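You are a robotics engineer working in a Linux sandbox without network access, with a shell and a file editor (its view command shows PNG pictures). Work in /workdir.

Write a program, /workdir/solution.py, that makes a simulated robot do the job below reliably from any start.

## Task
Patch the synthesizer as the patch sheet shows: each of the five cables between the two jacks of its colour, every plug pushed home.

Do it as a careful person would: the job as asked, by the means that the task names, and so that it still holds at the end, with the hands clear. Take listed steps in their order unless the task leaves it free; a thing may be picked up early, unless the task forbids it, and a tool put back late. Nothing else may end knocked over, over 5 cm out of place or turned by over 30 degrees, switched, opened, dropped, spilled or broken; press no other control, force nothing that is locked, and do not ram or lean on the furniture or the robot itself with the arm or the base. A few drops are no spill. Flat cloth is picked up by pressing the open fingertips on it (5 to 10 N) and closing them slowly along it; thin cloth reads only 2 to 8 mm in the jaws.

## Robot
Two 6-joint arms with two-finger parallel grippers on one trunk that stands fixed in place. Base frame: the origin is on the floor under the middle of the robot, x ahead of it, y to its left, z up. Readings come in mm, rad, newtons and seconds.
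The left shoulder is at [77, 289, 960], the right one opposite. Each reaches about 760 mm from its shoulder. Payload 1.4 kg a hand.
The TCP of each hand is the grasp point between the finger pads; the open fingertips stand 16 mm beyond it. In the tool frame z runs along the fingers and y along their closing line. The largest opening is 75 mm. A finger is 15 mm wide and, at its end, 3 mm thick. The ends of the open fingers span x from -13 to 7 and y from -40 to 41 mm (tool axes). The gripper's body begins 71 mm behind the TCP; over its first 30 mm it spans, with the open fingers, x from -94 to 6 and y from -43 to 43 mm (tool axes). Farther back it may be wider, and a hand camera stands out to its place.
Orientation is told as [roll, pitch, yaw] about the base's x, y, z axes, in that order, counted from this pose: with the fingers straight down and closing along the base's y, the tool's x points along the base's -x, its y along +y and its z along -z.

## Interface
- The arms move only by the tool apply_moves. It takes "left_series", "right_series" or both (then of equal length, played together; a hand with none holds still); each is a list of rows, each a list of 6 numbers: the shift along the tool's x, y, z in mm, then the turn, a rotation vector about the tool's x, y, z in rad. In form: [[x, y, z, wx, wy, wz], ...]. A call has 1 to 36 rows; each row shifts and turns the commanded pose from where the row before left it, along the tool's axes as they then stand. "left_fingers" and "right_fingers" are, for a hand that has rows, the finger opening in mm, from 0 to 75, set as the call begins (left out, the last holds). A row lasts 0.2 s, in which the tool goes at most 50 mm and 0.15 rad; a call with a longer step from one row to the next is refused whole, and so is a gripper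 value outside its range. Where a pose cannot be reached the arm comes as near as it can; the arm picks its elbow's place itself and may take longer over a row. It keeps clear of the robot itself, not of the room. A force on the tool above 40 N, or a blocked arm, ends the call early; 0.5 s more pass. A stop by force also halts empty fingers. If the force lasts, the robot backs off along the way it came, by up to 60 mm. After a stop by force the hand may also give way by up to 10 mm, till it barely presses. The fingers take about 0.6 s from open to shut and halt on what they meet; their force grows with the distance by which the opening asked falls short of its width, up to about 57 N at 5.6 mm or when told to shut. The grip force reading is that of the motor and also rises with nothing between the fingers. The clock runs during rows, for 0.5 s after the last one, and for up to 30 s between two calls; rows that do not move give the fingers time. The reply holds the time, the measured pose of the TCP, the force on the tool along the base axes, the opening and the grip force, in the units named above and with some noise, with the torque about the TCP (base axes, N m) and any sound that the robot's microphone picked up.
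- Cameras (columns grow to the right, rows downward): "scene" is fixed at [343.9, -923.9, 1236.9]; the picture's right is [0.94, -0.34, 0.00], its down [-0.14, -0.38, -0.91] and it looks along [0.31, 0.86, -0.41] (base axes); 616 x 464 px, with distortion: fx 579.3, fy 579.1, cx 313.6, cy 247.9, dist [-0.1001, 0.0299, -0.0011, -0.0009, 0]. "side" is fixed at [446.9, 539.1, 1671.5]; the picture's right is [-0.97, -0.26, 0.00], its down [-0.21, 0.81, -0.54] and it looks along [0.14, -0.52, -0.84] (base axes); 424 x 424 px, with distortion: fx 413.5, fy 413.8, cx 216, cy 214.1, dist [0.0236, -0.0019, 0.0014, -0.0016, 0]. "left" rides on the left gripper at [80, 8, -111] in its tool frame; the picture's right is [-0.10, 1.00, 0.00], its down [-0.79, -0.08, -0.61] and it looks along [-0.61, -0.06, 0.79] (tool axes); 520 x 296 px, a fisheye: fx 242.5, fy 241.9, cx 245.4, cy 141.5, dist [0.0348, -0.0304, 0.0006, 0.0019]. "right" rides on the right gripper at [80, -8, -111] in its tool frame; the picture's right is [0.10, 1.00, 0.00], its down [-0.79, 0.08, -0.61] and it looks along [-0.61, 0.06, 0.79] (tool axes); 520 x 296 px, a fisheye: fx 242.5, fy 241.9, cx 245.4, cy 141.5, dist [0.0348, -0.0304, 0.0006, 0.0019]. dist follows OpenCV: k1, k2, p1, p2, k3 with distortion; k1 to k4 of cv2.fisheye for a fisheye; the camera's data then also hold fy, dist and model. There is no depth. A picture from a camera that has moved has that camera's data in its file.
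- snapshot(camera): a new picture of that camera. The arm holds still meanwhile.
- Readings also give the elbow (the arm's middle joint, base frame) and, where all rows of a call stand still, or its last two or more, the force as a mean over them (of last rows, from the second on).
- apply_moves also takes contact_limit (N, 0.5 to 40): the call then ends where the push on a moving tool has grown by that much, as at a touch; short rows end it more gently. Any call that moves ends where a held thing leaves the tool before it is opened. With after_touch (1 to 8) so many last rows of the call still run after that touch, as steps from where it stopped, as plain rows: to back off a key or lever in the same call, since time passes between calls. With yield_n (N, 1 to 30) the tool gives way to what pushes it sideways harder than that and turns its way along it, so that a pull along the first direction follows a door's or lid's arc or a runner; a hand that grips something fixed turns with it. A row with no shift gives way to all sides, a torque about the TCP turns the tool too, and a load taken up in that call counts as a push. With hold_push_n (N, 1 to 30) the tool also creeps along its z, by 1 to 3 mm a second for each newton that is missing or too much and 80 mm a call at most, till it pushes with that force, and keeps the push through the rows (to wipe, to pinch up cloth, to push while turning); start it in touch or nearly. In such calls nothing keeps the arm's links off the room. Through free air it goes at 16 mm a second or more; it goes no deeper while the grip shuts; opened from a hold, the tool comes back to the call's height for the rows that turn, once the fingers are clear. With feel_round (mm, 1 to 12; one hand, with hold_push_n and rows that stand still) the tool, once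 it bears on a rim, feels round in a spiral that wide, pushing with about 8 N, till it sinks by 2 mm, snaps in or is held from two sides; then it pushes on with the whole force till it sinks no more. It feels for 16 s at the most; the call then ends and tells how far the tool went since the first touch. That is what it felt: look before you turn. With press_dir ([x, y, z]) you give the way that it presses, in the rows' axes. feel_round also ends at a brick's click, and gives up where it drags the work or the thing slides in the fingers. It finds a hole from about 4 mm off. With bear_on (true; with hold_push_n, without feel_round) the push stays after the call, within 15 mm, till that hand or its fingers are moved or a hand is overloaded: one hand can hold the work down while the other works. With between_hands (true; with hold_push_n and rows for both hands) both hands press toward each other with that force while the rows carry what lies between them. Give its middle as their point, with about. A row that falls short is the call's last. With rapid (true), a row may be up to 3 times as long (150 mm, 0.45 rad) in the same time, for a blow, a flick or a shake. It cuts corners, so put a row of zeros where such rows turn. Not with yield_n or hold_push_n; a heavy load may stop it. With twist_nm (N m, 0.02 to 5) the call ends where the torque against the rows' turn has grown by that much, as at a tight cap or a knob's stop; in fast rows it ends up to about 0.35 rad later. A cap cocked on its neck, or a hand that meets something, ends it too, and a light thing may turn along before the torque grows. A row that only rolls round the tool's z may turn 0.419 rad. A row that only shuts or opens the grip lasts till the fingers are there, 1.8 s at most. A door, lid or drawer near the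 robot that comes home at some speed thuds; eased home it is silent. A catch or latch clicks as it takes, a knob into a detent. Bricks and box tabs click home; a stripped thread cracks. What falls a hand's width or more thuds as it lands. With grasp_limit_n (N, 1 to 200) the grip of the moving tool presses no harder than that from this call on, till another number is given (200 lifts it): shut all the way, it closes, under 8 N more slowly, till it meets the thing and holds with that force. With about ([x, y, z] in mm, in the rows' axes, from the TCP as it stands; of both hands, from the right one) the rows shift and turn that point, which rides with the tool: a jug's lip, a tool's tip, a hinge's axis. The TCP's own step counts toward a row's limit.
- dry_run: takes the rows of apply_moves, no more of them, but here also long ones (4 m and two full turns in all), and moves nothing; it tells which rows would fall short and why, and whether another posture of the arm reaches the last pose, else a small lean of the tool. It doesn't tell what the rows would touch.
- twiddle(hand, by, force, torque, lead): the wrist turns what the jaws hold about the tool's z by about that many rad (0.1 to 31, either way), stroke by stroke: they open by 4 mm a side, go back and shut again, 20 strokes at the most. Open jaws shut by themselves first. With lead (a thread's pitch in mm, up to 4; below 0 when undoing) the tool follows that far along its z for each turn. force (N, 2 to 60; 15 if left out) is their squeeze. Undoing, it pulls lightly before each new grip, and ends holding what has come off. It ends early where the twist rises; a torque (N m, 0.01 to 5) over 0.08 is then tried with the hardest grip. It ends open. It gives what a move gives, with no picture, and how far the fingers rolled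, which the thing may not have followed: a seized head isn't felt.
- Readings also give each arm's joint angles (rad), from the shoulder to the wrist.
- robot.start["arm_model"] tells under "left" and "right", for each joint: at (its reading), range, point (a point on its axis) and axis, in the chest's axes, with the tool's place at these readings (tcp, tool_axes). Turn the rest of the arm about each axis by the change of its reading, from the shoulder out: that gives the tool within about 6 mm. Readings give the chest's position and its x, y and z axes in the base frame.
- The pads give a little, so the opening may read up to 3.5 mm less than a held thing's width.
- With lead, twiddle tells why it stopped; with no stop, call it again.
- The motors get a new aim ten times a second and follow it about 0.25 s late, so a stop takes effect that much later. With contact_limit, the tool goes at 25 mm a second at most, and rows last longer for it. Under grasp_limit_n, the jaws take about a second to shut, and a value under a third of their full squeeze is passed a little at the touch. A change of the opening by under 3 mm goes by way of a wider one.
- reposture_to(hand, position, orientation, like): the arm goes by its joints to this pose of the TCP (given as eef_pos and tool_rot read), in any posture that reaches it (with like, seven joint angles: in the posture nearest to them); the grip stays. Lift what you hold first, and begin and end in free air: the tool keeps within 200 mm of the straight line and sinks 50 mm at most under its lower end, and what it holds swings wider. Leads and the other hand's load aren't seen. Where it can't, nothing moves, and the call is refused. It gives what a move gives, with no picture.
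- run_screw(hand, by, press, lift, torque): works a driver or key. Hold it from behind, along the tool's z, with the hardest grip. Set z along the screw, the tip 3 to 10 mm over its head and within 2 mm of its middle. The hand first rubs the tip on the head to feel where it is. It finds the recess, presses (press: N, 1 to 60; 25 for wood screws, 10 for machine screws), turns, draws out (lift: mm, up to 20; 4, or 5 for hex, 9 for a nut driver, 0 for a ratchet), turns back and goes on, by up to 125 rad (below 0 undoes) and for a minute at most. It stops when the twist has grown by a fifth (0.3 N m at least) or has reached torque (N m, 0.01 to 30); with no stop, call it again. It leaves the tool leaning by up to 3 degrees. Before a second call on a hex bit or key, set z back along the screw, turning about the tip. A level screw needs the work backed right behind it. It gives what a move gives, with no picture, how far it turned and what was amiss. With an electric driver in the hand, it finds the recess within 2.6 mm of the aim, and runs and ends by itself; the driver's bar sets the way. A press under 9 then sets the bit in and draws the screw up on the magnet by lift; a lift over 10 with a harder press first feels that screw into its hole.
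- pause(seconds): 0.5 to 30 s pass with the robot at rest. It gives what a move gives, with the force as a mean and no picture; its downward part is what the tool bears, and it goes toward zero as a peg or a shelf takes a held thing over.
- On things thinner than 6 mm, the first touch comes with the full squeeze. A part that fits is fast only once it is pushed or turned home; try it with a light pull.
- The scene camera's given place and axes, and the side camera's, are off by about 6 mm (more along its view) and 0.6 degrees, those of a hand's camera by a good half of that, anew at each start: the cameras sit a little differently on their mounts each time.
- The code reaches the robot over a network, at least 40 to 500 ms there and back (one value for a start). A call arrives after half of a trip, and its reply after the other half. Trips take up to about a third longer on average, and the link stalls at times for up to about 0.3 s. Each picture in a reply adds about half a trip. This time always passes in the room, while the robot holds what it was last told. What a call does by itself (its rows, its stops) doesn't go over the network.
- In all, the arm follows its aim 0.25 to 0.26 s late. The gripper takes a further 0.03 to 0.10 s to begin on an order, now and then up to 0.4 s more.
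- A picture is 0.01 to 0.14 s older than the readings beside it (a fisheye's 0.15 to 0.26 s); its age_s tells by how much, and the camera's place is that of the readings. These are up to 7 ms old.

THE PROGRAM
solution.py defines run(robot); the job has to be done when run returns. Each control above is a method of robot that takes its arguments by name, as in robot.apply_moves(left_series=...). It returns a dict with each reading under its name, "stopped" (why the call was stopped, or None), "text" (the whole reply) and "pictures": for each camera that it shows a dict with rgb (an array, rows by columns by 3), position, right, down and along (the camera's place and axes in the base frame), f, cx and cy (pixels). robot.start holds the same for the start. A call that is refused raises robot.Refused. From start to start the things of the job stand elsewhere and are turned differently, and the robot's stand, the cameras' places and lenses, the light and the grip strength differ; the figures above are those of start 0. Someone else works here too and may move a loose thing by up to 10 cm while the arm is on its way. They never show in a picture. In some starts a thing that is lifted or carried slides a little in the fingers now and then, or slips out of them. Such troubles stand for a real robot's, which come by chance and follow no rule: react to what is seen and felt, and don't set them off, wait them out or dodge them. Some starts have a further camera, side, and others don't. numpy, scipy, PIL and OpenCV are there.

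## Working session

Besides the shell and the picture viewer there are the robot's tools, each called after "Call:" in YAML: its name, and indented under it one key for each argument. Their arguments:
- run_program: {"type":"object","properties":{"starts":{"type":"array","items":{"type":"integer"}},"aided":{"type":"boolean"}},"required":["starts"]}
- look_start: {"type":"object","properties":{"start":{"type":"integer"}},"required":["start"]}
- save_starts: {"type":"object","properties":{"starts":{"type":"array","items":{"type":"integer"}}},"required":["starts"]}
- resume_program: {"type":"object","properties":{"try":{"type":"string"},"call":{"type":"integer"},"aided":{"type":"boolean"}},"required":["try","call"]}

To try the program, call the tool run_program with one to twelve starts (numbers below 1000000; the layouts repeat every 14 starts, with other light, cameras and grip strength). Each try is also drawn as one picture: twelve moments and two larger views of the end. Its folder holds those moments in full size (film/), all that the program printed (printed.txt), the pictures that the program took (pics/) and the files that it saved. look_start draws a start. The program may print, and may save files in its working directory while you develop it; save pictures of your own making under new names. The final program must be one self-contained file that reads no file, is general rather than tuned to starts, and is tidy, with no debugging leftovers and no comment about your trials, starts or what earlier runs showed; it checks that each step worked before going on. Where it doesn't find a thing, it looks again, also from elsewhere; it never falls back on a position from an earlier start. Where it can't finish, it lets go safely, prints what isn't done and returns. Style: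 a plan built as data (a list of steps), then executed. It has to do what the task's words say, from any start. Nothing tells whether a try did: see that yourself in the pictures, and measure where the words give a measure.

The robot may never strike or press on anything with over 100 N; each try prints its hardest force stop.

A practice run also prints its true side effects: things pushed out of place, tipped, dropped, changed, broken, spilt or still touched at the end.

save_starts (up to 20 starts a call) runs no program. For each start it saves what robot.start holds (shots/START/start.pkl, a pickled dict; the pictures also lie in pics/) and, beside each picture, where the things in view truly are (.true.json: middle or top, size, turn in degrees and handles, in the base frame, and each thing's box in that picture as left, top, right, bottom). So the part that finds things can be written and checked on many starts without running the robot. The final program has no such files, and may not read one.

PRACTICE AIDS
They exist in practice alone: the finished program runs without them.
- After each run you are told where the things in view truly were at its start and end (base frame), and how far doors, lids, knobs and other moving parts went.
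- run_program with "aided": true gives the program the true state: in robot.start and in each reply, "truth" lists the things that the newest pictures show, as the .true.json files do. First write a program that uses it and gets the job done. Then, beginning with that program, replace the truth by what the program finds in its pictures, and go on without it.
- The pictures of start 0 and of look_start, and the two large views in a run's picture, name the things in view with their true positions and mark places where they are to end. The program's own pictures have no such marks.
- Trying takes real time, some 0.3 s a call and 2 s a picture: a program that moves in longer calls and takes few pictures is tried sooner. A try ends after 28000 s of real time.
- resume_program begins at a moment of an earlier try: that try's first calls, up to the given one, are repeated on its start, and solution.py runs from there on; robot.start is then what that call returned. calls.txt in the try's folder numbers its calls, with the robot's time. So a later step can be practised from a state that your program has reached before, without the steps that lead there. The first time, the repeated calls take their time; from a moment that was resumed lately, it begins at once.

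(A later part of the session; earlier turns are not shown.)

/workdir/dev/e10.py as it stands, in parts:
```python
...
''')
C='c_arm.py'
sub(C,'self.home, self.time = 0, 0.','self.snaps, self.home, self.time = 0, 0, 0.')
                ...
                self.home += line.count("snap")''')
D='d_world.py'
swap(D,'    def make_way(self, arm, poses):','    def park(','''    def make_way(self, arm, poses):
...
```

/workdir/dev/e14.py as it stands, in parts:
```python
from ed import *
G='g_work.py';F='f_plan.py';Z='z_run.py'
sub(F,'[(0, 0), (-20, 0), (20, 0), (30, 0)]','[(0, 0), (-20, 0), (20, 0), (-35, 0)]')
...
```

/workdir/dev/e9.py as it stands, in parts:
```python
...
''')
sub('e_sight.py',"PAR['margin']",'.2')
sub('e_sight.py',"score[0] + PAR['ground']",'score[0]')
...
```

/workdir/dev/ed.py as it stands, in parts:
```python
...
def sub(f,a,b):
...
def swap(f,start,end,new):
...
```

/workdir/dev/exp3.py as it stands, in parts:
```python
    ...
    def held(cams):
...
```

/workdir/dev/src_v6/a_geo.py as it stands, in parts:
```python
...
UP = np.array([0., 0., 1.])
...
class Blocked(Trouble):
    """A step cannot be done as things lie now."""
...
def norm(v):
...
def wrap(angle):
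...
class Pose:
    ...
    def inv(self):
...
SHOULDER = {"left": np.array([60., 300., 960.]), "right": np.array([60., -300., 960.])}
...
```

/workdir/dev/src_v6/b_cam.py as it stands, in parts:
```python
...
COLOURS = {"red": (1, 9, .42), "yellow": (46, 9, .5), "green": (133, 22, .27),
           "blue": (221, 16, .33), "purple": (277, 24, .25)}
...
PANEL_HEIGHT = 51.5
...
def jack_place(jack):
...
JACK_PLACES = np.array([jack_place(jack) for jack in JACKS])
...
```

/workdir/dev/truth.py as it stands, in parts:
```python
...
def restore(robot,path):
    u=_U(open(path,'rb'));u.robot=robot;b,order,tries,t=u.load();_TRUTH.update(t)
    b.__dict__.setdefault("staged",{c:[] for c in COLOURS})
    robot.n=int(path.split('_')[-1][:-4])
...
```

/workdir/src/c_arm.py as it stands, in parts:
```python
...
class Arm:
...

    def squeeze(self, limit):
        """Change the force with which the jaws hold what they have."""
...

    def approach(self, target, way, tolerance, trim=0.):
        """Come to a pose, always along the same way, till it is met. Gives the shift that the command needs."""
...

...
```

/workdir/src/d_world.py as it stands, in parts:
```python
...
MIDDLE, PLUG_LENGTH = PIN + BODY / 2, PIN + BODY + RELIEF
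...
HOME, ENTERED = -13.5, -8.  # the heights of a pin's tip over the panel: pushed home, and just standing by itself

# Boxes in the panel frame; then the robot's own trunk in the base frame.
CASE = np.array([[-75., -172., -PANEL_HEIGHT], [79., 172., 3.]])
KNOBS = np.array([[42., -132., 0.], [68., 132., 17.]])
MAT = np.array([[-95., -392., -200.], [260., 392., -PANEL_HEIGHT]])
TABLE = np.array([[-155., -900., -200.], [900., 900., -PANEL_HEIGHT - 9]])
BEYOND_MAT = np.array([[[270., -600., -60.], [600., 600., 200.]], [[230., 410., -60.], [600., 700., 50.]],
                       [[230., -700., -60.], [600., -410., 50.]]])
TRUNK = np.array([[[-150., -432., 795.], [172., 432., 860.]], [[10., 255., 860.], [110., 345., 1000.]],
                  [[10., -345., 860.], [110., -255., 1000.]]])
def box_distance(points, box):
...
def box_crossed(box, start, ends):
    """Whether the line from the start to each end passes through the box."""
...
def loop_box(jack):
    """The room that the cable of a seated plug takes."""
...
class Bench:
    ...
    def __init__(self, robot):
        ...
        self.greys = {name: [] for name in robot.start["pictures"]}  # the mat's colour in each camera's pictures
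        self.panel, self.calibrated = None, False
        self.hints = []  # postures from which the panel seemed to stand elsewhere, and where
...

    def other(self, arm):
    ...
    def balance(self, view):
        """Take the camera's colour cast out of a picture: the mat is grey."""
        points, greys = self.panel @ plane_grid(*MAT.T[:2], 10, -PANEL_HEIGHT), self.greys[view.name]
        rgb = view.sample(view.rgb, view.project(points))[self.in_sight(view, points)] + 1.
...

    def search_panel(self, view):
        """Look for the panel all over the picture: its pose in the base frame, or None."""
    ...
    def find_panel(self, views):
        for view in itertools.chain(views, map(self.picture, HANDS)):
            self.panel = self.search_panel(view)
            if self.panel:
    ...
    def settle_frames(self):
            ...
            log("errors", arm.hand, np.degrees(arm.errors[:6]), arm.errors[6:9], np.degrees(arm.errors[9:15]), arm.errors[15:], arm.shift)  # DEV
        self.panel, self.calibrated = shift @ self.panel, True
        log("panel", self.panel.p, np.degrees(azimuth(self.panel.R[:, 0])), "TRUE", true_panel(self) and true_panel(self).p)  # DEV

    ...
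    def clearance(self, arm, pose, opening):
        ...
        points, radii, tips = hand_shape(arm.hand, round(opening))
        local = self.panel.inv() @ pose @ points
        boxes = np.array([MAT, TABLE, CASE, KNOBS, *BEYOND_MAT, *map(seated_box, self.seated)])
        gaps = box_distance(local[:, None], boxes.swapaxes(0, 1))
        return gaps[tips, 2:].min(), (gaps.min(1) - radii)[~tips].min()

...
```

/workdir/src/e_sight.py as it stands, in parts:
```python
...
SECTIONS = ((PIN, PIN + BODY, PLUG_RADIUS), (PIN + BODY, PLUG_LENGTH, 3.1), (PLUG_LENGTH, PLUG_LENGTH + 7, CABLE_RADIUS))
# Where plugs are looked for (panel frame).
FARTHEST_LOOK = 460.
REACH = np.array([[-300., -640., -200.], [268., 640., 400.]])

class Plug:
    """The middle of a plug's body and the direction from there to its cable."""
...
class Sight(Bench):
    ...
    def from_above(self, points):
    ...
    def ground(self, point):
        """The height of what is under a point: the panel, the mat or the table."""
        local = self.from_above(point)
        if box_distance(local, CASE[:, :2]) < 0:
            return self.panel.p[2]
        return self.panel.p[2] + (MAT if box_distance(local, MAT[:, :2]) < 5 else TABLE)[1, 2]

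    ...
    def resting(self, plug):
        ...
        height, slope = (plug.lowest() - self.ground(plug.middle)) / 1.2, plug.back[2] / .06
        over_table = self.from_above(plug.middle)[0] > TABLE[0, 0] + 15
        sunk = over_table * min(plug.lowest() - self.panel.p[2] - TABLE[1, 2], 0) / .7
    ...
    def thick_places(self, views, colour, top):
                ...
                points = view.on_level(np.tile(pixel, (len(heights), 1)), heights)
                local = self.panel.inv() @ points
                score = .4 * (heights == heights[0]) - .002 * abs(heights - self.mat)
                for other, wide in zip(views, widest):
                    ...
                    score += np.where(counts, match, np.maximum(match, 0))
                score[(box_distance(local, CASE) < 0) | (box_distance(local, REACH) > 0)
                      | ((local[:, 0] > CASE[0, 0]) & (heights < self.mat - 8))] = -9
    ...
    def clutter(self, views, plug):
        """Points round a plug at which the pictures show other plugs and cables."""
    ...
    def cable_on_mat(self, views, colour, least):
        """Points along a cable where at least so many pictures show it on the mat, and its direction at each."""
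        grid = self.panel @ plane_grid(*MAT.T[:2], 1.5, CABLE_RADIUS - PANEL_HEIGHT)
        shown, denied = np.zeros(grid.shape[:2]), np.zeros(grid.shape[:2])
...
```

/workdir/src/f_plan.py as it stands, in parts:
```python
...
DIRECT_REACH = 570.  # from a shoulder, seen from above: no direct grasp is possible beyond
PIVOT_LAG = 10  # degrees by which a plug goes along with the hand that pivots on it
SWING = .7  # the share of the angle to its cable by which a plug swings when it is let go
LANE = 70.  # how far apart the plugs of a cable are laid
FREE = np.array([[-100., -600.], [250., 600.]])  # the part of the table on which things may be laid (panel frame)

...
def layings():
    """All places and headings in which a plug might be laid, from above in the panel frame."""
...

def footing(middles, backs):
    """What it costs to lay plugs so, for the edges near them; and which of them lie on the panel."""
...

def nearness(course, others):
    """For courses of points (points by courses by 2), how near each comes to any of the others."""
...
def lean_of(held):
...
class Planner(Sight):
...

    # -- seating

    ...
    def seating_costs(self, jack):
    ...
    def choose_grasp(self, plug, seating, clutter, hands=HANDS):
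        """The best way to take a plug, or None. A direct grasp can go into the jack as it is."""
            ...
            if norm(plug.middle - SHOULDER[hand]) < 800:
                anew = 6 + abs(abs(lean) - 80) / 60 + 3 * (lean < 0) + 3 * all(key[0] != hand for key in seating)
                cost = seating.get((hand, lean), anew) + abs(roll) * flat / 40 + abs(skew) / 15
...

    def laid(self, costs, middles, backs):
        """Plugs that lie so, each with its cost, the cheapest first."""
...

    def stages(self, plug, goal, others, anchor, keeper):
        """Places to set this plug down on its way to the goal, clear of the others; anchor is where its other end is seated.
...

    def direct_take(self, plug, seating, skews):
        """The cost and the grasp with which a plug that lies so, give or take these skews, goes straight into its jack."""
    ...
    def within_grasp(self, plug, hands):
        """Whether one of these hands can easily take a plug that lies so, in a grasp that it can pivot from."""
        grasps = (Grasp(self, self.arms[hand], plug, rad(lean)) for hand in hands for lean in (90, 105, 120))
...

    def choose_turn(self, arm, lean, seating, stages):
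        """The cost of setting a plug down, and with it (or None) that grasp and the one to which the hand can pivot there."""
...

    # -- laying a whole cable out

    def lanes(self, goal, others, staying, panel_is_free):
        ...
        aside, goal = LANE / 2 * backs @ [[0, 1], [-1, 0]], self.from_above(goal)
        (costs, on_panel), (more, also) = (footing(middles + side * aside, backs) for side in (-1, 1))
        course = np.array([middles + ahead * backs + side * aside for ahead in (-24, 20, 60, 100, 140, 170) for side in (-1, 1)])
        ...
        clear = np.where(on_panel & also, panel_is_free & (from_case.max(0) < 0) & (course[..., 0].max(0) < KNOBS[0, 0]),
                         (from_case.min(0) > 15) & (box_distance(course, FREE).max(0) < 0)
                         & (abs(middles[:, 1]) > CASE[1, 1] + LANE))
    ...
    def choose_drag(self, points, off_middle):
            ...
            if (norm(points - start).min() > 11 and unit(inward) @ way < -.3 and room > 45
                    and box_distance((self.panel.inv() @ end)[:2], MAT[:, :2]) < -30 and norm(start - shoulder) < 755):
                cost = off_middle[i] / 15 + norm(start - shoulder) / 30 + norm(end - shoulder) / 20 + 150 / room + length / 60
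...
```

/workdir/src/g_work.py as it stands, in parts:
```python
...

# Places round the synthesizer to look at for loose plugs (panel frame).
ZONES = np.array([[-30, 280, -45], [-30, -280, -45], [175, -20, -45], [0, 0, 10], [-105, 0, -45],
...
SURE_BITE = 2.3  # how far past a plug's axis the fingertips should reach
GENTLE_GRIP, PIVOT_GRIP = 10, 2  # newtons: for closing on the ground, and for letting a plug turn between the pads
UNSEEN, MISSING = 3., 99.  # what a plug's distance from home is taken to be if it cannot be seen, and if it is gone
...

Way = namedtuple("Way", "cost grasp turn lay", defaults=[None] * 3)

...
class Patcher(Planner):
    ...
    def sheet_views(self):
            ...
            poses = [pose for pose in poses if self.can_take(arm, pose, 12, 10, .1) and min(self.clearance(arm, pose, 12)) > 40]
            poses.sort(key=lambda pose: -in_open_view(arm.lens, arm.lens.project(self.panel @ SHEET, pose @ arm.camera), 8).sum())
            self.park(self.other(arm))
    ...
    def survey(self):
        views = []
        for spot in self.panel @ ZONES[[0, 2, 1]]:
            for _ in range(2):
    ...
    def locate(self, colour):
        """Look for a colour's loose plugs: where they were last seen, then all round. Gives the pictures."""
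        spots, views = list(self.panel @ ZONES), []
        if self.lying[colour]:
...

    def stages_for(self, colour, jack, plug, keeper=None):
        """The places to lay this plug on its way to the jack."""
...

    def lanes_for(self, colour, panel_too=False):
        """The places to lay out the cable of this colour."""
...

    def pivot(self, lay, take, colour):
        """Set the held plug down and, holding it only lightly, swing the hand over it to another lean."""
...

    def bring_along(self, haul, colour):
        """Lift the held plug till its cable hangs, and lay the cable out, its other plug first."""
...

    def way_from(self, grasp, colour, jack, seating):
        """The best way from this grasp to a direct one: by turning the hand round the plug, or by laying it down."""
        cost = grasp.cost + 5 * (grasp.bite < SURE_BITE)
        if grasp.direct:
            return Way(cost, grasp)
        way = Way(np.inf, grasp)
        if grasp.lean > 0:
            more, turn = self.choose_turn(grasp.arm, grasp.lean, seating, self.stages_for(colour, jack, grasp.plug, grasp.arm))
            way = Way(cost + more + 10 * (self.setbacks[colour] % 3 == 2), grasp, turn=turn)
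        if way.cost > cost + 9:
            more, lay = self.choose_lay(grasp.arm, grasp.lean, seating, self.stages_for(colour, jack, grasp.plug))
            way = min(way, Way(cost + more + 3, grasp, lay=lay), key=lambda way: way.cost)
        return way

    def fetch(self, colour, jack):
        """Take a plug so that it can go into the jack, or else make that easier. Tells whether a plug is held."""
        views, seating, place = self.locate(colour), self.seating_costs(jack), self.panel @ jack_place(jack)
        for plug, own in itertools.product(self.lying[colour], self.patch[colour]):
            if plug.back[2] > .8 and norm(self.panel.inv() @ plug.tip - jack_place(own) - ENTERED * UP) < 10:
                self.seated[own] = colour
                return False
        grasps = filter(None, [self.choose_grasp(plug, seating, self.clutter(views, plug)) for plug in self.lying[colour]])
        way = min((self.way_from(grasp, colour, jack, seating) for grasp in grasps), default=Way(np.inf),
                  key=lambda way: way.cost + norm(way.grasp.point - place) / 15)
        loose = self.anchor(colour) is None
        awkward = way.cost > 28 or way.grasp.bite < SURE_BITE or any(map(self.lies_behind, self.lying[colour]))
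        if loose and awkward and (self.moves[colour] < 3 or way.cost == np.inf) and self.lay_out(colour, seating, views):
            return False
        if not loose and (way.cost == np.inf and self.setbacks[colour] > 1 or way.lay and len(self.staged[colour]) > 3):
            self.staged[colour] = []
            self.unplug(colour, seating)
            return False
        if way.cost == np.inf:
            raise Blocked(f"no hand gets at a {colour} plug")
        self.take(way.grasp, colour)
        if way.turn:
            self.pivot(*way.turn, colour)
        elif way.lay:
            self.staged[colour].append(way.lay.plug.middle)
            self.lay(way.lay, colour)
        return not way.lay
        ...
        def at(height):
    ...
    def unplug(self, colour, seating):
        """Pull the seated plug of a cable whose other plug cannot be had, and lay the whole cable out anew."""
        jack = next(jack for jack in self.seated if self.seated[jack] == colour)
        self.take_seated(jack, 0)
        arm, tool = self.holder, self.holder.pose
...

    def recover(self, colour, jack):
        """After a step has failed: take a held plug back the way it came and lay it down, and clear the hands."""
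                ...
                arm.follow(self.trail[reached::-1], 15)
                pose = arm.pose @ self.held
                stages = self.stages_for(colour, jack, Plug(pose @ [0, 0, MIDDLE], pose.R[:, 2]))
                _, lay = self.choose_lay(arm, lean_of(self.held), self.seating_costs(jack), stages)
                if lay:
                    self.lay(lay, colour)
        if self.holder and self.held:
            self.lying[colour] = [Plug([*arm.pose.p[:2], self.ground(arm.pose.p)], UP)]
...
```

```bash
cd /workdir && cat > dev/_e.py <<'EOF'
from ed import *
# 1. no pivot
swap('g_work.py','    def pivot(self','    def bring_along(self','')
sub('g_work.py','GENTLE_GRIP, PIVOT_GRIP = 10, 2  # newtons: for closing on the ground, and for letting a plug turn between the pads','GENTLE_GRIP = 10  # newtons, for closing the jaws on the ground')
sub('g_work.py','Way = namedtuple("Way", "cost grasp turn lay", defaults=[None] * 3)','Way = namedtuple("Way", "cost grasp lay", defaults=[None] * 2)')
swap('g_work.py','    def stages_for(self','    def lanes_for(self','''    def stages_for(self, colour, jack, plug):
        """The places to lay this plug on its way to the jack."""
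        own = [other.at(s) for other in self.lying[colour] for s in (0, 30) if norm(other.middle - plug.middle) > 45]
        others = np.vstack([self.litter(set(COLOURS) - {colour}), *own, *self.staged[colour]])
        return self.stages(plug, self.panel @ jack_place(jack), others, self.anchor(colour))

''')
swap('g_work.py','    def way_from(self','    # -- seating','''    def way_from(self, grasp, colour, jack, seating):
        """The way from this grasp to the jack: straight there, or by laying the plug down for a better grasp."""
        cost = grasp.cost + 5 * (grasp.bite < SURE_BITE)
        if grasp.direct:
            return Way(cost, grasp)
        more, lay = self.choose_lay(grasp.arm, grasp.lean, seating, self.stages_for(colour, jack, grasp.plug))
        return Way(cost + more + 3, grasp, lay)

    def fetch(self, colour, jack):
        """Take a plug so that it can go into the jack, or else make that easier. Tells whether a plug is held."""
        seating, place, loose = self.seating_costs(jack), self.panel @ jack_place(jack), self.anchor(colour) is None
        try:
            views = self.locate(colour)
        except Trouble:
            if loose:
                raise
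            self.unplug(colour, seating)
            return False
        for plug, own in itertools.product(self.lying[colour], self.patch[colour]):
            if plug.back[2] > .8 and norm(self.panel.inv() @ plug.tip - jack_place(own) - ENTERED * UP) < 10:
                self.seated[own] = colour
                return False
        grasps = filter(None, [self.choose_grasp(plug, seating, self.clutter(views, plug)) for plug in self.lying[colour]])
        way = min((self.way_from(grasp, colour, jack, seating) for grasp in grasps), default=Way(np.inf),
                  key=lambda way: way.cost + norm(way.grasp.point - place) / 15)
        awkward = way.cost > 28 or way.grasp.bite < SURE_BITE or any(map(self.lies_behind, self.lying[colour]))
        if loose and awkward and (self.moves[colour] < 3 or way.cost == np.inf) and self.lay_out(colour, seating, views):
            return False
        if not loose and (way.cost == np.inf and self.setbacks[colour] > 1 or way.lay and len(self.staged[colour]) > 3):
            self.unplug(colour, seating)
            return False
        if way.cost == np.inf:
            raise Blocked(f"no hand gets at a {colour} plug")
        self.take(way.grasp, colour)
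        if way.lay:
            self.staged[colour].append(way.lay.plug.middle)
            self.lay(way.lay, colour)
        return not way.lay

''')
sub('g_work.py','''        jack = next(jack for jack in self.seated if self.seated[jack] == colour)
        self.take_seated(jack, 0)''','''        jack, self.staged[colour] = next(jack for jack in self.seated if self.seated[jack] == colour), []
        self.take_seated(jack, 0)''')
swap('c_arm.py','    def squeeze(self','    def approach(self','')
sub('f_plan.py','PIVOT_LAG = 10  # degrees by which a plug goes along with the hand that pivots on it\n','')
swap('f_plan.py','    def choose_turn(self','    # -- laying a whole cable out','')
sub('f_plan.py','anew = 6 +','anew = 8 +')
sub('f_plan.py','"""Whether one of these hands can easily take a plug that lies so, in a grasp that it can pivot from."""','"""Whether one of these hands can easily take a plug that lies so, if only to lay it down elsewhere."""')
swap('f_plan.py','    def stages(self','    def direct_take(self','''    def stages(self, plug, goal, others, anchor):
        """Places to set this plug down on its way to the goal, clear of the others; anchor is where its other end is seated.

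        Each comes as the plug that is set down and the plug as it lies once it has swung toward its cable.
        """
        middles, backs = layings()
        start, goal, tail = self.from_above([plug.middle, goal, plug.at(190) if anchor is None else anchor])
        costs, on_panel = self.footing(middles, backs)
        costs[cdist(middles, self.from_above(list(SHOULDER.values()))).min(1) > DIRECT_REACH + 60] = np.inf
        on_nut = nearness(middles + np.array([-10, 0, 10])[:, None, None] * backs, JACK_PLACES[:, :2]) < 17
        costs += np.where(on_panel & on_nut, np.inf, 4 * on_panel)
        costs += norm(middles - start) / 150 + norm(middles - goal) / 200
        bearing = np.arctan2(*backs.T[::-1])
        strain = wrap(np.arctan2(*(tail - middles).T[::-1]) - bearing)
        costs += 1.2 * abs(strain)
        span = norm(middles + 64 * backs - tail)
        if anchor is None:
            costs += np.maximum(span - 200, 0) / 50
        else:
            costs += np.where(span > 235, np.inf, abs(span - 175) / 40)
        for jack in self.seated:
            if norm(jack_place(jack)[:2] - tail) > 1:
                box = loop_box(jack)[:, :2]
                costs += (1 if box_crossed(box, start, goal) else 3) * box_crossed(box, start, middles)
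        course = middles + np.array([-20, 20, 70])[:, None, None] * backs
        costs += np.maximum(65 - nearness(course, self.from_above(others)), 0) / 10
        bearing = bearing + SWING * strain
        swung = self.laid(costs, middles, np.c_[np.cos(bearing), np.sin(bearing)])
        return ((cost, (put, lying)) for (cost, put), (_, lying) in zip(self.laid(costs, middles, backs), swung))

''')
# 2. table frame
swap('f_plan.py','def footing(middles','def nearness(course','')
sub('f_plan.py','''    def laid(self, costs''','''    def on_table(self, places):
        """Places that are given from above in the panel frame, in the table frame."""
        moved = self.table.inv() @ self.panel
        return places @ moved.R[:2, :2].T + moved.p[:2]

    def footing(self, middles, backs):
        """What it costs to lay plugs so, for the edges near them; and which of them lie on the panel."""
        body = middles + np.array([-12, 12])[:, None, None] * backs
        case = box_distance(body, CASE[:, :2])
        mat, free = (box_distance(self.on_table(body), box) for box in (MAT[:, :2], FREE))
        on_panel = ((case < -12) & (body[..., 0] < KNOBS[0, 0] - 12)).all(0)
        beside = ((case > 24) & (abs(mat) > 19) & (free < 0)).all(0)
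        cost = 60 / np.maximum(case.min(0) - 20, 1) + 20 / np.maximum(-free.max(0), 1)
        return np.where(on_panel, 0, np.where(beside, cost, np.inf)), on_panel

    def laid(self, costs''')
sub('f_plan.py','(footing(middles + side * aside','(self.footing(middles + side * aside')
sub('f_plan.py','box_distance(course, FREE)','box_distance(self.on_table(course), FREE)')
sub('f_plan.py','box_distance((self.panel.inv() @ end)[:2], MAT[:, :2])','box_distance((self.table.inv() @ end)[:2], MAT[:, :2])')
sub('f_plan.py','on which things may be laid (panel frame)','on which things may be laid (table frame)')
sub('d_world.py','''# Boxes in the panel frame; then the robot's own trunk in the base frame.
CASE = np.array([[-75., -172., -PANEL_HEIGHT], [79., 172., 3.]])
KNOBS = np.array([[42., -132., 0.], [68., 132., 17.]])
''','''# Boxes in the panel frame.
CASE = np.array([[-75., -172., -PANEL_HEIGHT], [79., 172., 3.]])
KNOBS = np.array([[42., -132., 0.], [68., 132., 17.]])
# Boxes in the table frame, which is where the panel stands at first.
''')
sub('d_world.py','TRUNK = np.array(',"# The robot's own trunk, in the base frame.\nTRUNK = np.array(")
sub('d_world.py','self.panel, self.calibrated = None, False','self.panel, self.table, self.calibrated = None, None, False')
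sub('d_world.py','points, greys = self.panel @ plane_grid','points, greys = self.table @ plane_grid')
sub('d_world.py','self.panel = self.search_panel(view)','self.panel = self.table = self.search_panel(view)')
sub('d_world.py','        self.panel, self.calibrated = shift @ self.panel, True\n','        self.panel = self.table = shift @ self.panel\n        self.calibrated = True\n')
sub('d_world.py','''        local = self.panel.inv() @ pose @ points
        boxes = np.array([MAT, TABLE, CASE, KNOBS, *BEYOND_MAT, *map(seated_box, self.seated)])
        gaps = box_distance(local[:, None], boxes.swapaxes(0, 1))
''','''        things = ((self.table, [MAT, TABLE, *BEYOND_MAT]), (self.panel, [CASE, KNOBS, *map(seated_box, self.seated)]))
        gaps = np.hstack([box_distance((frame.inv() @ pose @ points)[:, None], np.swapaxes(boxes, 0, 1)) for frame, boxes in things])
''')
sub('e_sight.py','''# Where plugs are looked for (panel frame).
FARTHEST_LOOK = 460.
REACH = np.array([[-300., -640., -200.], [268., 640., 400.]])''','''FARTHEST_LOOK = 460.
REACH = np.array([[-300., -640., -200.], [268., 640., 400.]])  # where plugs are looked for (table frame)''')
sub('e_sight.py','''        local = self.from_above(point)
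        if box_distance(local, CASE[:, :2]) < 0:
            return self.panel.p[2]
        return self.panel.p[2] + (MAT if box_distance(local, MAT[:, :2]) < 5 else TABLE)[1, 2]''','''        if box_distance(self.from_above(point), CASE[:, :2]) < 0:
            return self.panel.p[2]
        return self.panel.p[2] + (MAT if box_distance((self.table.inv() @ point)[:2], MAT[:, :2]) < 5 else TABLE)[1, 2]''')
sub('e_sight.py','over_table = self.from_above(plug.middle)[0] >','over_table = (self.table.inv() @ plug.middle)[0] >')
sub('e_sight.py','                local = self.panel.inv() @ points\n','                local = self.table.inv() @ points\n')
sub('e_sight.py','score[(box_distance(local, CASE) < 0) |','score[(box_distance(self.panel.inv() @ points, CASE) < 0) |')
sub('e_sight.py','grid = self.panel @ plane_grid','grid = self.table @ plane_grid')
sub('g_work.py','to look at for loose plugs (panel frame)','to look at for loose plugs (table frame)')
sub('g_work.py','self.panel @ SHEET','self.table @ SHEET')
sub('g_work.py','self.panel @ ZONES[[0, 2, 1]]','self.table @ ZONES[[0, 2, 1]]')
sub('g_work.py','list(self.panel @ ZONES)','list(self.table @ ZONES)')
# 4. recover
sub('g_work.py','''                pose = arm.pose @ self.held
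                stages = self.stages_for(colour, jack, Plug(pose @ [0, 0, MIDDLE], pose.R[:, 2]))
                _, lay = self.choose_lay(arm, lean_of(self.held), self.seating_costs(jack), stages)
                if lay:
                    self.lay(lay, colour)
''','''                self.put_back(colour, jack)
''')
sub('g_work.py','''    def recover(self''','''    def put_back(self, colour, jack):
        """Lay the held plug down for another try; with its whole cable, if that is loose."""
        arm, seating, pose = self.holder, self.seating_costs(jack), self.holder.pose @ self.held
        haul = self.anchor(colour) is None and self.choose_haul(arm, self.held, seating, self.lanes_for(colour))
        if haul:
            self.bring_along(haul, colour)
            return
        stages = self.stages_for(colour, jack, Plug(pose @ [0, 0, MIDDLE], pose.R[:, 2]))
        _, lay = self.choose_lay(arm, lean_of(self.held), seating, stages)
        if lay:
            self.lay(lay, colour)

    def recover(self''')
EOF
cd dev && python _e.py && sed -i 's/    b.__dict__.setdefault("staged",{c:\[\] for c in COLOURS})/    b.__dict__.setdefault("staged",{c:[] for c in COLOURS});b.__dict__.setdefault("table",b.panel)/' truth.py t47.py && grep -n '"table"' truth.py t47.py && cd .. && python dev/build.py dev && cd dev && (timeout 500 python t49.py 22 26 14 2>&1 | cut -c1-170)
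```

```text
truth.py:49:    b.__dict__.setdefault("staged",{c:[] for c in COLOURS});b.__dict__.setdefault("table",b.panel)
t47.py:9:    b.__dict__.setdefault("staged",{c:[] for c in COLOURS});b.__dict__.setdefault("table",b.panel);b.hints=[];b.ear.time=0;b.ear.snaps=0;b.doubted=Counter();b.checked=False
== layout 8
   the purple cable out from behind the synthesizer
    time 6
   a green plug into OUT jack 5
      grasp left lean 70 roll 0 skew -12 bite 6.0 direct True cost 2.6 room 9.4 open 30.0 deeper 0.0 clutter 0/0
      grasp left lean 70 roll 0 skew 0 bite 6.0 direct True cost 1.4 room 28.3 open 28.0 deeper 0.0 clutter 0/0
    TAKE left [ -53. -218.] lean 70 bite 6.0
   a blue plug into IN jack 5
      grasp right lean 65 roll 0 skew 0 bite 6.0 direct True cost 2.1 room 20.8 open 28.0 deeper 0.0 clutter 0/0
      grasp left lean 65 roll 0 skew 36 bite 6.0 direct True cost 3.6 room 20.8 open 34.0 deeper 0.0 clutter 0/0
    TAKE right [ -53. -313.] lean 65 bite 6.0
   a blue plug into OUT jack 4
      grasp left lean 65 roll 0 skew 36 bite 6.0 direct True cost 3.8 room 20.8 open 34.0 deeper 0.0 clutter 0/0
    TAKE left [ -53. -357.] lean 65 bite 6.0
   a green plug into IN jack 4
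      grasp left lean 70 roll 0 skew 0 bite 6.0 direct True cost 1.6 room 28.3 open 28.0 deeper 0.0 clutter 0/0
    TAKE left [ -53. -262.] lean 70 bite 6.0
   a purple plug into IN jack 6
      grasp right lean 110 roll 0 skew 0 bite 6.0 direct False cost 8.5 room 40.3 open 28.0 deeper 0.0 clutter 0/0
      grasp right lean 110 roll 0 skew 0 bite 6.0 direct False cost 8.8 room 13.0 open 28.0 deeper 0.0 clutter 0/0
      stage right at [ 177.  -264.   -45.5] heading 90 rise 0 roll 0 lean 110 room 33 cost 6.5
      stage right at [ 137.  -240.   -45.5] heading 75 rise 0 roll 0 lean 110 room 40 cost 6.2
      grasp left lean 140 roll 0 skew -24 bite 6.0 direct False cost 13.9 room 11.4 open 32.0 deeper 0.0 clutter 0/0
      haul left at [  37.  -277.   -45.5] heading -0 rise 0 roll 0 lean 140 room 19 other [  37. -347.] cost 5.1
      grasp right lean 110 roll 0 skew 0 bite 6.0 direct False cost 11.5 room 40.3 open 28.0 deeper 0.0 clutter 0/0
      haul right at [  39.5 -366.3  -45.5] heading -30 rise 0 roll 0 lean 110 room 46 other [  74.5 -305.7] cost 5.1
      grasp left lean 140 roll -5 skew -36 bite 5.2 direct False cost 15.4 room 11.4 open 34.0 deeper 0.0 clutter 0/0
      haul left at [  37.  -277.   -45.5] heading -0 rise 0 roll 0 lean 140 room 19 other [  37. -347.] cost 5.1
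      grasp right lean 110 roll 0 skew 0 bite 6.0 direct False cost 11.8 room 13.0 open 28.0 deeper 0.0 clutter 0/0
      haul right at [  39.5 -366.3  -45.5] heading -30 rise 0 roll 0 lean 110 room 46 other [  74.5 -305.7] cost 5.1
    TAKE right [165. -78.] lean 110 bite 6.0
    time 22
   a purple plug into IN jack 6
      grasp right lean 60 roll 0 skew 0 bite 6.0 direct True cost 2.2 room 11.1 open 28.0 deeper 0.0 clutter 0/0
      grasp right lean 60 roll 0 skew 0 bite 6.0 direct True cost 2.2 room 11.1 open 28.0 deeper 0.0 clutter 0/0
    TAKE right [  74.5 -305.7] lean 60 bite 6.0
   a purple plug into OUT jack 3
      grasp right lean 65 roll 0 skew 0 bite 6.0 direct True cost 2.5 room 20.8 open 28.0 deeper 0.0 clutter 0/0
    TAKE right [  39.5 -366.3] lean 65 bite 6.0
   a yellow plug into OUT jack 1
      grasp left lean 130 roll 0 skew 0 bite 6.0 direct False cost 9.0 room 14.8 open 28.0 deeper 0.0 clutter 0/0
      grasp left lean 110 roll 0 skew 0 bite 6.0 direct False cost 8.7 room 44.5 open 28.0 deeper 0.0 clutter 0/0
      stage left at [-23.  240.  -45.5] heading -0 rise 0 roll 0 lean 130 room 21 cost 8.6
      stage left at [-23.  240.  -45.5] heading -0 rise 0 roll 0 lean 110 room 23 cost 8.6
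    TAKE left [-53. 218.] lean 130 bite 6.0
    time 8
   a yellow plug into OUT jack 1
      grasp left lean 110 roll 0 skew 0 bite 6.0 direct False cost 8.7 room 44.5 open 28.0 deeper 0.0 clutter 0/0
      grasp left lean 120 roll 0 skew 0 bite 6.0 direct False cost 8.7 room 21.6 open 28.0 deeper 0.0 clutter 0/0
      stage left at [ -3. 144.   6.] heading 45 rise 0 roll 0 lean 110 room 16 cost 11.0
      stage left at [-23. 144.   6.] heading 30 rise 0 roll 0 lean 120 room 17 cost 10.8
    TAKE left [-23. 240.] lean 120 bite 6.0
    time 13
   a yellow plug into OUT jack 1
      grasp left lean 110 roll 0 skew 0 bite 6.0 direct False cost 8.7 room 44.5 open 28.0 deeper 0.0 clutter 0/0
      grasp left lean 100 roll 0 skew 0 bite 6.0 direct False cost 8.4 room 16.5 open 28.0 deeper 0.0 clutter 0/0
      stage left at [-63.  264.  -45.5] heading -0 rise 0 roll 0 lean 110 room 46 cost 11.9
      stage left at [-43.  96.   6.] heading 15 rise 0 roll 0 lean 100 room 17 cost 13.3
    TAKE left [-23. 144.] lean 100 bite 6.0
    time 14
   a yellow plug into OUT jack 1
      grasp left lean 110 roll 0 skew 0 bite 6.0 direct False cost 8.7 room 44.5 open 28.0 deeper 0.0 clutter 0/0
      grasp left lean 75 roll 5 skew -36 bite 5.2 direct True cost 7.9 room 13.9 open 34.0 deeper 0.0 clutter 0/0
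      stage left at [-63.  264.  -45.5] heading -0 rise 0 roll 0 lean 110 room 46 cost 11.9
    TAKE left [-43.  96.] lean 75 bite 5.2
    time 7
   a yellow plug into IN jack 1
      grasp left lean 110 roll 0 skew 0 bite 6.0 direct False cost 8.7 room 44.5 open 28.0 deeper 0.0 clutter 0/0
      stage left at [-63.  216.  -45.5] heading -15 rise 0 roll 0 lean 110 room 13 cost 13.7
    TAKE left [-53. 262.] lean 110 bite 6.0
    time 8
   a yellow plug into IN jack 1
      grasp left lean 120 roll 0 skew 0 bite 6.0 direct False cost 8.7 room 19.9 open 28.0 deeper 0.0 clutter 0/0
      stage left at [-63. 240. -41.] heading 30 rise -20 roll 0 lean 120 room 25 cost 16.4
    TAKE left [-63. 216.] lean 120 bite 6.0
    time 9
   a yellow plug into IN jack 1
      grasp left lean 110 roll 0 skew 0 bite 6.0 direct False cost 8.6 room 16.2 open 28.0 deeper 0.0 clutter 0/0
      stage left at [-63.  240.  -45.5] heading 30 rise 0 roll 0 lean 110 room 16 cost 15.8
    TAKE left [-63. 240.] lean 110 bite 6.0
    time 7
   a yellow plug into IN jack 1
      grasp left lean 110 roll 0 skew 0 bite 6.0 direct False cost 8.6 room 16.2 open 28.0 deeper 0.0 clutter 0/0
      stage left at [-63.  240.  -45.5] heading 30 rise 0 roll 0 lean 110 room 16 cost 15.8
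    TAKE left [-63. 240.] lean 110 bite 6.0
    time 7
== layout 12
   the purple cable out from behind the synthesizer
    time 7
   a green plug into OUT jack 5
      grasp right lean 130 roll 0 skew 0 bite 6.0 direct False cost 9.0 room 14.8 open 28.0 deeper 0.0 clutter 0/0
      grasp right lean 120 roll 0 skew 0 bite 6.0 direct False cost 8.7 room 41.7 open 28.0 deeper 0.0 clutter 0/0
      stage right at [-23.  48.   6.] heading -60 rise 0 roll 0 lean 130 room 16 cost 8.5
      stage right at [ -23.  -240.   -45.5] heading 0 rise 0 roll 0 lean 120 room 22 cost 8.8
    TAKE right [ -53. -218.] lean 130 bite 6.0
    time 7
   a green plug into OUT jack 5
      grasp right lean 120 roll 0 skew 0 bite 6.0 direct False cost 8.7 room 41.7 open 28.0 deeper 0.0 clutter 0/0
      grasp right lean 65 roll 0 skew -12 bite 6.0 direct True cost 2.4 room 14.3 open 30.0 deeper 0.0 clutter 0/0
      stage right at [ -23.  -240.   -45.5] heading 0 rise 0 roll 0 lean 120 room 22 cost 8.8
    TAKE right [-23.  48.] lean 65 bite 6.0
   a blue plug into IN jack 5
      grasp right lean 130 roll 0 skew 0 bite 6.0 direct False cost 8.9 room 36.1 open 28.0 deeper 0.0 clutter 0/0
      grasp right lean 140 roll -5 skew 0 bite 5.2 direct False cost 9.7 room 27.1 open 28.0 deeper 0.0 clutter 0/0
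      stage right at [ -43. -144.    6.] heading -45 rise 0 roll 0 lean 130 room 16 cost 11.5
      stage right at [ -63.  -312.   -45.5] heading -15 rise 0 roll 0 lean 140 room 29 cost 10.8
    TAKE right [ -53. -313.] lean 130 bite 6.0
    time 7
   a blue plug into IN jack 5
      grasp right lean 140 roll -5 skew 0 bite 5.2 direct False cost 9.7 room 27.1 open 28.0 deeper 0.0 clutter 0/0
      grasp right lean 100 roll 0 skew 0 bite 6.0 direct False cost 8.4 room 16.5 open 28.0 deeper 0.0 clutter 0/0
      stage right at [ -63.  -312.   -45.5] heading -15 rise 0 roll 0 lean 140 room 29 cost 10.8
      stage right at [-23.  96.   6.] heading -75 rise 0 roll 0 lean 100 room 17 cost 9.2
    TAKE right [ -43. -144.] lean 100 bite 6.0
   a blue plug into IN jack 5
      grasp right lean 140 roll -5 skew 0 bite 5.2 direct False cost 9.7 room 27.1 open 28.0 deeper 0.0 clutter 0/0
      grasp right lean 70 roll 0 skew 0 bite 6.0 direct True cost 2.0 room 16.5 open 28.0 deeper 0.0 clutter 0/0
      stage right at [ -63.  -312.   -45.5] heading -15 rise 0 roll 0 lean 140 room 29 cost 10.8
    TAKE right [-23.  96.] lean 70 bite 6.0
   a blue plug into OUT jack 4
      grasp right lean 140 roll -5 skew 0 bite 5.2 direct False cost 9.7 room 27.1 open 28.0 deeper 0.0 clutter 0/0
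      stage right at [-23. 120.   6.] heading -90 rise 0 roll 0 lean 140 room 17 cost 9.6
    TAKE right [ -53. -357.] lean 140 bite 5.2
   a blue plug into OUT jack 4
      grasp right lean 70 roll 0 skew 0 bite 6.0 direct True cost 1.7 room 16.5 open 28.0 deeper 0.0 clutter 0/0
    TAKE right [-23. 120.] lean 70 bite 6.0
   a green plug into IN jack 4
      grasp right lean 120 roll 0 skew 0 bite 6.0 direct False cost 8.7 room 41.7 open 28.0 deeper 0.0 clutter 0/0
      stage right at [-23. 144.   6.] heading -45 rise 0 roll 0 lean 120 room 17 cost 10.9
    TAKE right [ -53. -262.] lean 120 bite 6.0
   a green plug into IN jack 4
      grasp right lean 70 roll 0 skew 0 bite 6.0 direct True cost 1.7 room 16.5 open 28.0 deeper 0.0 clutter 0/0
    TAKE right [-23. 144.] lean 70 bite 6.0
   a purple plug into IN jack 6
      grasp right lean 60 roll -10 skew 12 bite 4.5 direct True cost 6.4 room 2.6 open 30.0 deeper 0.0 clutter 0/0
      grasp right lean 70 roll -35 skew 0 bite 1.0 direct False cost 11.1 room 6.8 open 28.0 deeper 0.0 clutter 0/0
      stage right at [-43.  144.   10.6] heading -15 rise 20 roll 0 lean 70 room 40 cost 9.0
      grasp left lean -40 roll 0 skew 0 bite 6.0 direct False cost 15.0 room 11.4 open 28.0 deeper 0.0 clutter 0/0
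      grasp right lean 70 roll -20 skew 0 bite 3.1 direct False cost 15.2 room 17.6 open 28.0 deeper 0.0 clutter 0/0
      haul right at [ -47.7 -312.7  -27.2] heading -45 rise 60 roll 0 lean 70 room 58 other [   1.7 -263.3] cost 10.7
      grasp left lean -40 roll 0 skew 0 bite 6.0 direct False cost 15.0 room 11.4 open 28.0 deeper 0.0 clutter 0/0
      grasp right lean 70 roll -35 skew 0 bite 1.0 direct False cost 16.5 room 6.8 open 28.0 deeper 0.0 clutter 0/0
      haul right at [ -47.7 -312.7  -27.2] heading -45 rise 60 roll 0 lean 70 room 58 other [   1.7 -263.3] cost 10.7
    TAKE right [165. -78.] lean 70 bite 3.1
    time 26
   a purple plug into IN jack 6
      grasp right lean 120 roll 0 skew 0 bite 6.0 direct False cost 8.7 room 41.7 open 28.0 deeper 0.0 clutter 0/0
      grasp right lean 120 roll 0 skew 0 bite 6.0 direct False cost 8.8 room 16.3 open 28.0 deeper 0.0 clutter 0/0
      stage right at [ -43.  -312.   -45.5] heading -45 rise 0 roll 0 lean 120 room 42 cost 8.0
      stage right at [  -3.  -264.   -45.5] heading -45 rise 0 roll 0 lean 120 room 20 cost 8.0
    TAKE right [   1.7 -263.3] lean 120 bite 6.0
   a purple plug into IN jack 6
      grasp right lean 120 roll 0 skew 0 bite 6.0 direct False cost 8.7 room 41.7 open 28.0 deeper 0.0 clutter 0/0
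      grasp right lean 120 roll 0 skew 0 bite 6.0 direct False cost 8.7 room 19.7 open 28.0 deeper 0.0 clutter 0/0
      stage right at [ -43.  -312.   -45.5] heading -45 rise 0 roll 0 lean 120 room 42 cost 8.1
      stage right at [ -23.  -288.   -45.5] heading -45 rise 0 roll 0 lean 120 room 42 cost 11.2
    TAKE right [ -47.7 -312.7] lean 120 bite 6.0
   a purple plug into IN jack 6
      grasp right lean 120 roll 0 skew 0 bite 6.0 direct False cost 8.7 room 19.7 open 28.0 deeper 0.0 clutter 0/0
      grasp right lean 120 roll 0 skew 0 bite 6.0 direct False cost 8.7 room 41.7 open 28.0 deeper 0.0 clutter 0/0
      stage right at [ -23.  -288.   -45.5] heading -45 rise 0 roll 0 lean 120 room 42 cost 11.6
      stage right at [ -23.  -288.   -45.5] heading -45 rise 0 roll 0 lean 120 room 42 cost 11.5
    TAKE right [  -3. -264.] lean 120 bite 6.0
    time 8
   a purple plug into IN jack 6
      grasp right lean 120 roll 0 skew 0 bite 6.0 direct False cost 8.7 room 41.7 open 28.0 deeper 0.0 clutter 0/0
      grasp right lean 120 roll 0 skew 0 bite 6.0 direct False cost 8.7 room 41.7 open 28.0 deeper 0.0 clutter 0/0
      stage right at [ -43.  -312.   -45.5] heading -45 rise 0 roll 0 lean 120 room 42 cost 12.4
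      stage right at [ -63.  -240.   -45.5] heading 30 rise 0 roll 0 lean 120 room 30 cost 12.3
    TAKE right [ -23. -288.] lean 120 bite 6.0
    time 9
   a purple plug into IN jack 6
      grasp right lean 120 roll 0 skew 0 bite 6.0 direct False cost 8.7 room 41.7 open 28.0 deeper 0.0 clutter 0/0
      grasp right lean 120 roll 0 skew 0 bite 6.0 direct False cost 8.7 room 30.5 open 28.0 deeper 0.0 clutter 0/0
      stage right at [ -43.  -312.   -45.5] heading -45 rise 0 roll 0 lean 120 room 42 cost 12.4
      stage right at [ -63.  -240.   -45.5] heading 30 rise 0 roll 0 lean 120 room 30 cost 13.3
    TAKE right [ -63. -240.] lean 120 bite 6.0
    time 11
== layout 0
   the purple cable out from behind the synthesizer
      haul left at [ 34.5 449.7 -54.5] heading 30 rise 0 roll 0 lean 100 room 45 other [ -0.5 510.3] cost 20.1
      grasp right lean 120 roll -30 skew 0 bite 1.7 direct False cost 16.2 room 8.4 open 28.0 deeper 0.0 clutter 0/0
      haul right at [  -0.5 -510.3  -54.5] heading -30 rise 0 roll 0 lean 120 room 42 other [  34.5 -449.7] cost 9.2
      grasp right lean 140 roll -30 skew -24 bite 1.7 direct False cost 17.7 room 12.7 open 32.0 deeper 0.0 clutter 0/0
      haul right at [ -12.1 -513.8  -54.5] heading -15 rise 0 roll 0 lean 140 room 12 other [   6.1 -446.2] cost 9.2
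      pinch left at [183.2 104.4 -51.5] tilt 52 yaw -40 cost 3.2 room 6
      lane [array([  12., -120.]), array([ -58., -120.])] heading 90 yaw -8
      drag left from [177.7  89.1 -51.5] to [147.2 229.8 -51.5] tilt 50 roll 15 upright 0.3
    time 19
   the purple cable out from behind the synthesizer
      haul left at [ 34.5 449.7 -54.5] heading 30 rise 0 roll 0 lean 100 room 45 other [ -0.5 510.3] cost 20.1
      grasp right lean 120 roll -30 skew 0 bite 1.7 direct False cost 16.2 room 8.4 open 28.0 deeper 0.0 clutter 0/0
      haul right at [  -0.5 -510.3  -54.5] heading -30 rise 0 roll 0 lean 120 room 42 other [  34.5 -449.7] cost 9.2
      grasp right lean 140 roll -30 skew -24 bite 1.7 direct False cost 17.7 room 12.7 open 32.0 deeper 0.0 clutter 0/0
      haul right at [ -12.1 -513.8  -54.5] heading -15 rise 0 roll 0 lean 140 room 12 other [   6.1 -446.2] cost 9.2
      pinch left at [183.2 104.4 -51.5] tilt 52 yaw -40 cost 3.2 room 6
      lane [array([  12., -120.]), array([ -58., -120.])] heading 90 yaw -8
    time 17
   the purple cable out from behind the synthesizer
      haul left at [ 34.5 449.7 -54.5] heading 30 rise 0 roll 0 lean 100 room 45 other [ -0.5 510.3] cost 20.1
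      grasp left lean 60 roll -15 skew -12 bite 3.8 direct False cost 14.7 room 9.7 open 30.0 deeper 0.0 clutter 0/0
      haul left at [-23.  445.  -45.8] heading 0 rise 30 roll 0 lean 60 room 57 other [-23. 515.] cost 21.4
      grasp right lean 100 roll 0 skew 0 bite 6.0 direct False cost 11.4 room 16.5 open 28.0 deeper 0.0 clutter 0/0
      haul right at [  -0.5 -510.3  -54.5] heading -30 rise 0 roll 0 lean 100 room 48 other [  34.5 -449.7] cost 9.2
      grasp left lean 65 roll 0 skew -12 bite 6.0 direct False cost 12.2 room 16.5 open 30.0 deeper 0.0 clutter 0/0
      haul left at [ -3.  445.  -45.8] heading 0 rise 30 roll 0 lean 65 room 56 other [ -3. 515.] cost 21.2
      grasp right lean 80 roll 0 skew 0 bite 6.0 direct False cost 11.1 room 16.5 open 28.0 deeper 0.0 clutter 0/0
      haul right at [  -0.5 -510.3  -49.9] heading -30 rise 20 roll 0 lean 80 room 55 other [  34.5 -449.7] cost 9.9
    TAKE right [  12. -120.] lean 100 bite 6.0
    time 23
   the purple cable out from behind the synthesizer
      haul left at [ 34.5 449.7 -54.5] heading 30 rise 0 roll 0 lean 100 room 45 other [ -0.5 510.3] cost 20.1
   a green plug into OUT jack 5
      grasp right lean 70 roll 0 skew -36 bite 6.0 direct True cost 4.2 room 18.5 open 34.0 deeper 0.0 clutter 0/0
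      grasp right lean 75 roll 0 skew 0 bite 6.0 direct True cost 3.4 room 34.1 open 28.0 deeper 0.0 clutter 0/0
    TAKE right [ -53. -218.] lean 70 bite 6.0
   a blue plug into IN jack 5
      grasp right lean 75 roll 0 skew 0 bite 6.0 direct True cost 2.6 room 34.1 open 28.0 deeper 0.0 clutter 0/0
      grasp right lean 75 roll 0 skew 0 bite 6.0 direct True cost 3.1 room 34.1 open 28.0 deeper 0.0 clutter 0/0
    TAKE right [ -53. -313.] lean 75 bite 6.0
   a blue plug into OUT jack 4
      grasp right lean 75 roll 0 skew 0 bite 6.0 direct True cost 4.1 room 34.1 open 28.0 deeper 0.0 clutter 0/0
    TAKE right [ -53. -357.] lean 75 bite 6.0
   a green plug into IN jack 4
      grasp right lean 75 roll 0 skew 0 bite 6.0 direct True cost 2.7 room 34.1 open 28.0 deeper 0.0 clutter 0/0
    TAKE right [ -53. -262.] lean 75 bite 6.0
   a purple plug into IN jack 6
      grasp right lean 100 roll 0 skew 0 bite 6.0 direct False cost 8.4 room 48.5 open 28.0 deeper 0.0 clutter 0/0
      grasp right lean 110 roll 0 skew 0 bite 6.0 direct False cost 8.5 room 40.4 open 28.0 deeper 0.0 clutter 0/0
      stage right at [ -23.  -312.   -45.5] heading -60 rise 0 roll 0 lean 100 room 48 cost 5.0
      stage right at [ -43.  -336.   -45.5] heading -45 rise 0 roll 0 lean 110 room 46 cost 4.1
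    TAKE right [  34.5 -449.7] lean 110 bite 6.0
   a purple plug into IN jack 6
      grasp right lean 100 roll 0 skew 0 bite 6.0 direct False cost 8.4 room 48.5 open 28.0 deeper 0.0 clutter 0/0
      grasp right lean 75 roll 0 skew 0 bite 6.0 direct True cost 1.9 room 34.1 open 28.0 deeper 0.0 clutter 0/0
      stage right at [ -83.  -456.   -54.5] heading -60 rise 0 roll 0 lean 100 room 48 cost 5.8
    TAKE right [ -43. -336.] lean 75 bite 6.0
    time 8
   a purple plug into OUT jack 3
      grasp right lean 70 roll 0 skew 0 bite 6.0 direct True cost 2.0 room 19.3 open 28.0 deeper 0.0 clutter 0/0
    TAKE right [ -12.4 -408. ] lean 70 bite 6.0
   a yellow plug into OUT jack 1
      grasp left lean 70 roll 0 skew 36 bite 6.0 direct True cost 4.0 room 18.5 open 34.0 deeper 0.0 clutter 0/0
      grasp left lean 75 roll 0 skew 12 bite 6.0 direct True cost 3.4 room 34.1 open 30.0 deeper 0.0 clutter 0/0
    TAKE left [-53. 218.] lean 70 bite 6.0
   a yellow plug into IN jack 1
      grasp left lean 75 roll 0 skew 12 bite 6.0 direct True cost 2.6 room 34.1 open 30.0 deeper 0.0 clutter 0/0
    TAKE left [-53. 262.] lean 75 bite 6.0
   a red plug into OUT jack 2
      grasp left lean 75 roll 0 skew 0 bite 6.0 direct True cost 3.1 room 34.1 open 28.0 deeper 0.0 clutter 0/0
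      grasp left lean 75 roll 0 skew -12 bite 6.0 direct True cost 3.7 room 34.1 open 30.0 deeper 0.0 clutter 0/0
    TAKE left [-53. 313.] lean 75 bite 6.0
   a red plug into IN jack 3
      grasp left lean 75 roll 0 skew -12 bite 6.0 direct True cost 2.8 room 34.1 open 30.0 deeper 0.0 clutter 0/0
    TAKE left [-53. 357.] lean 75 bite 6.0
```

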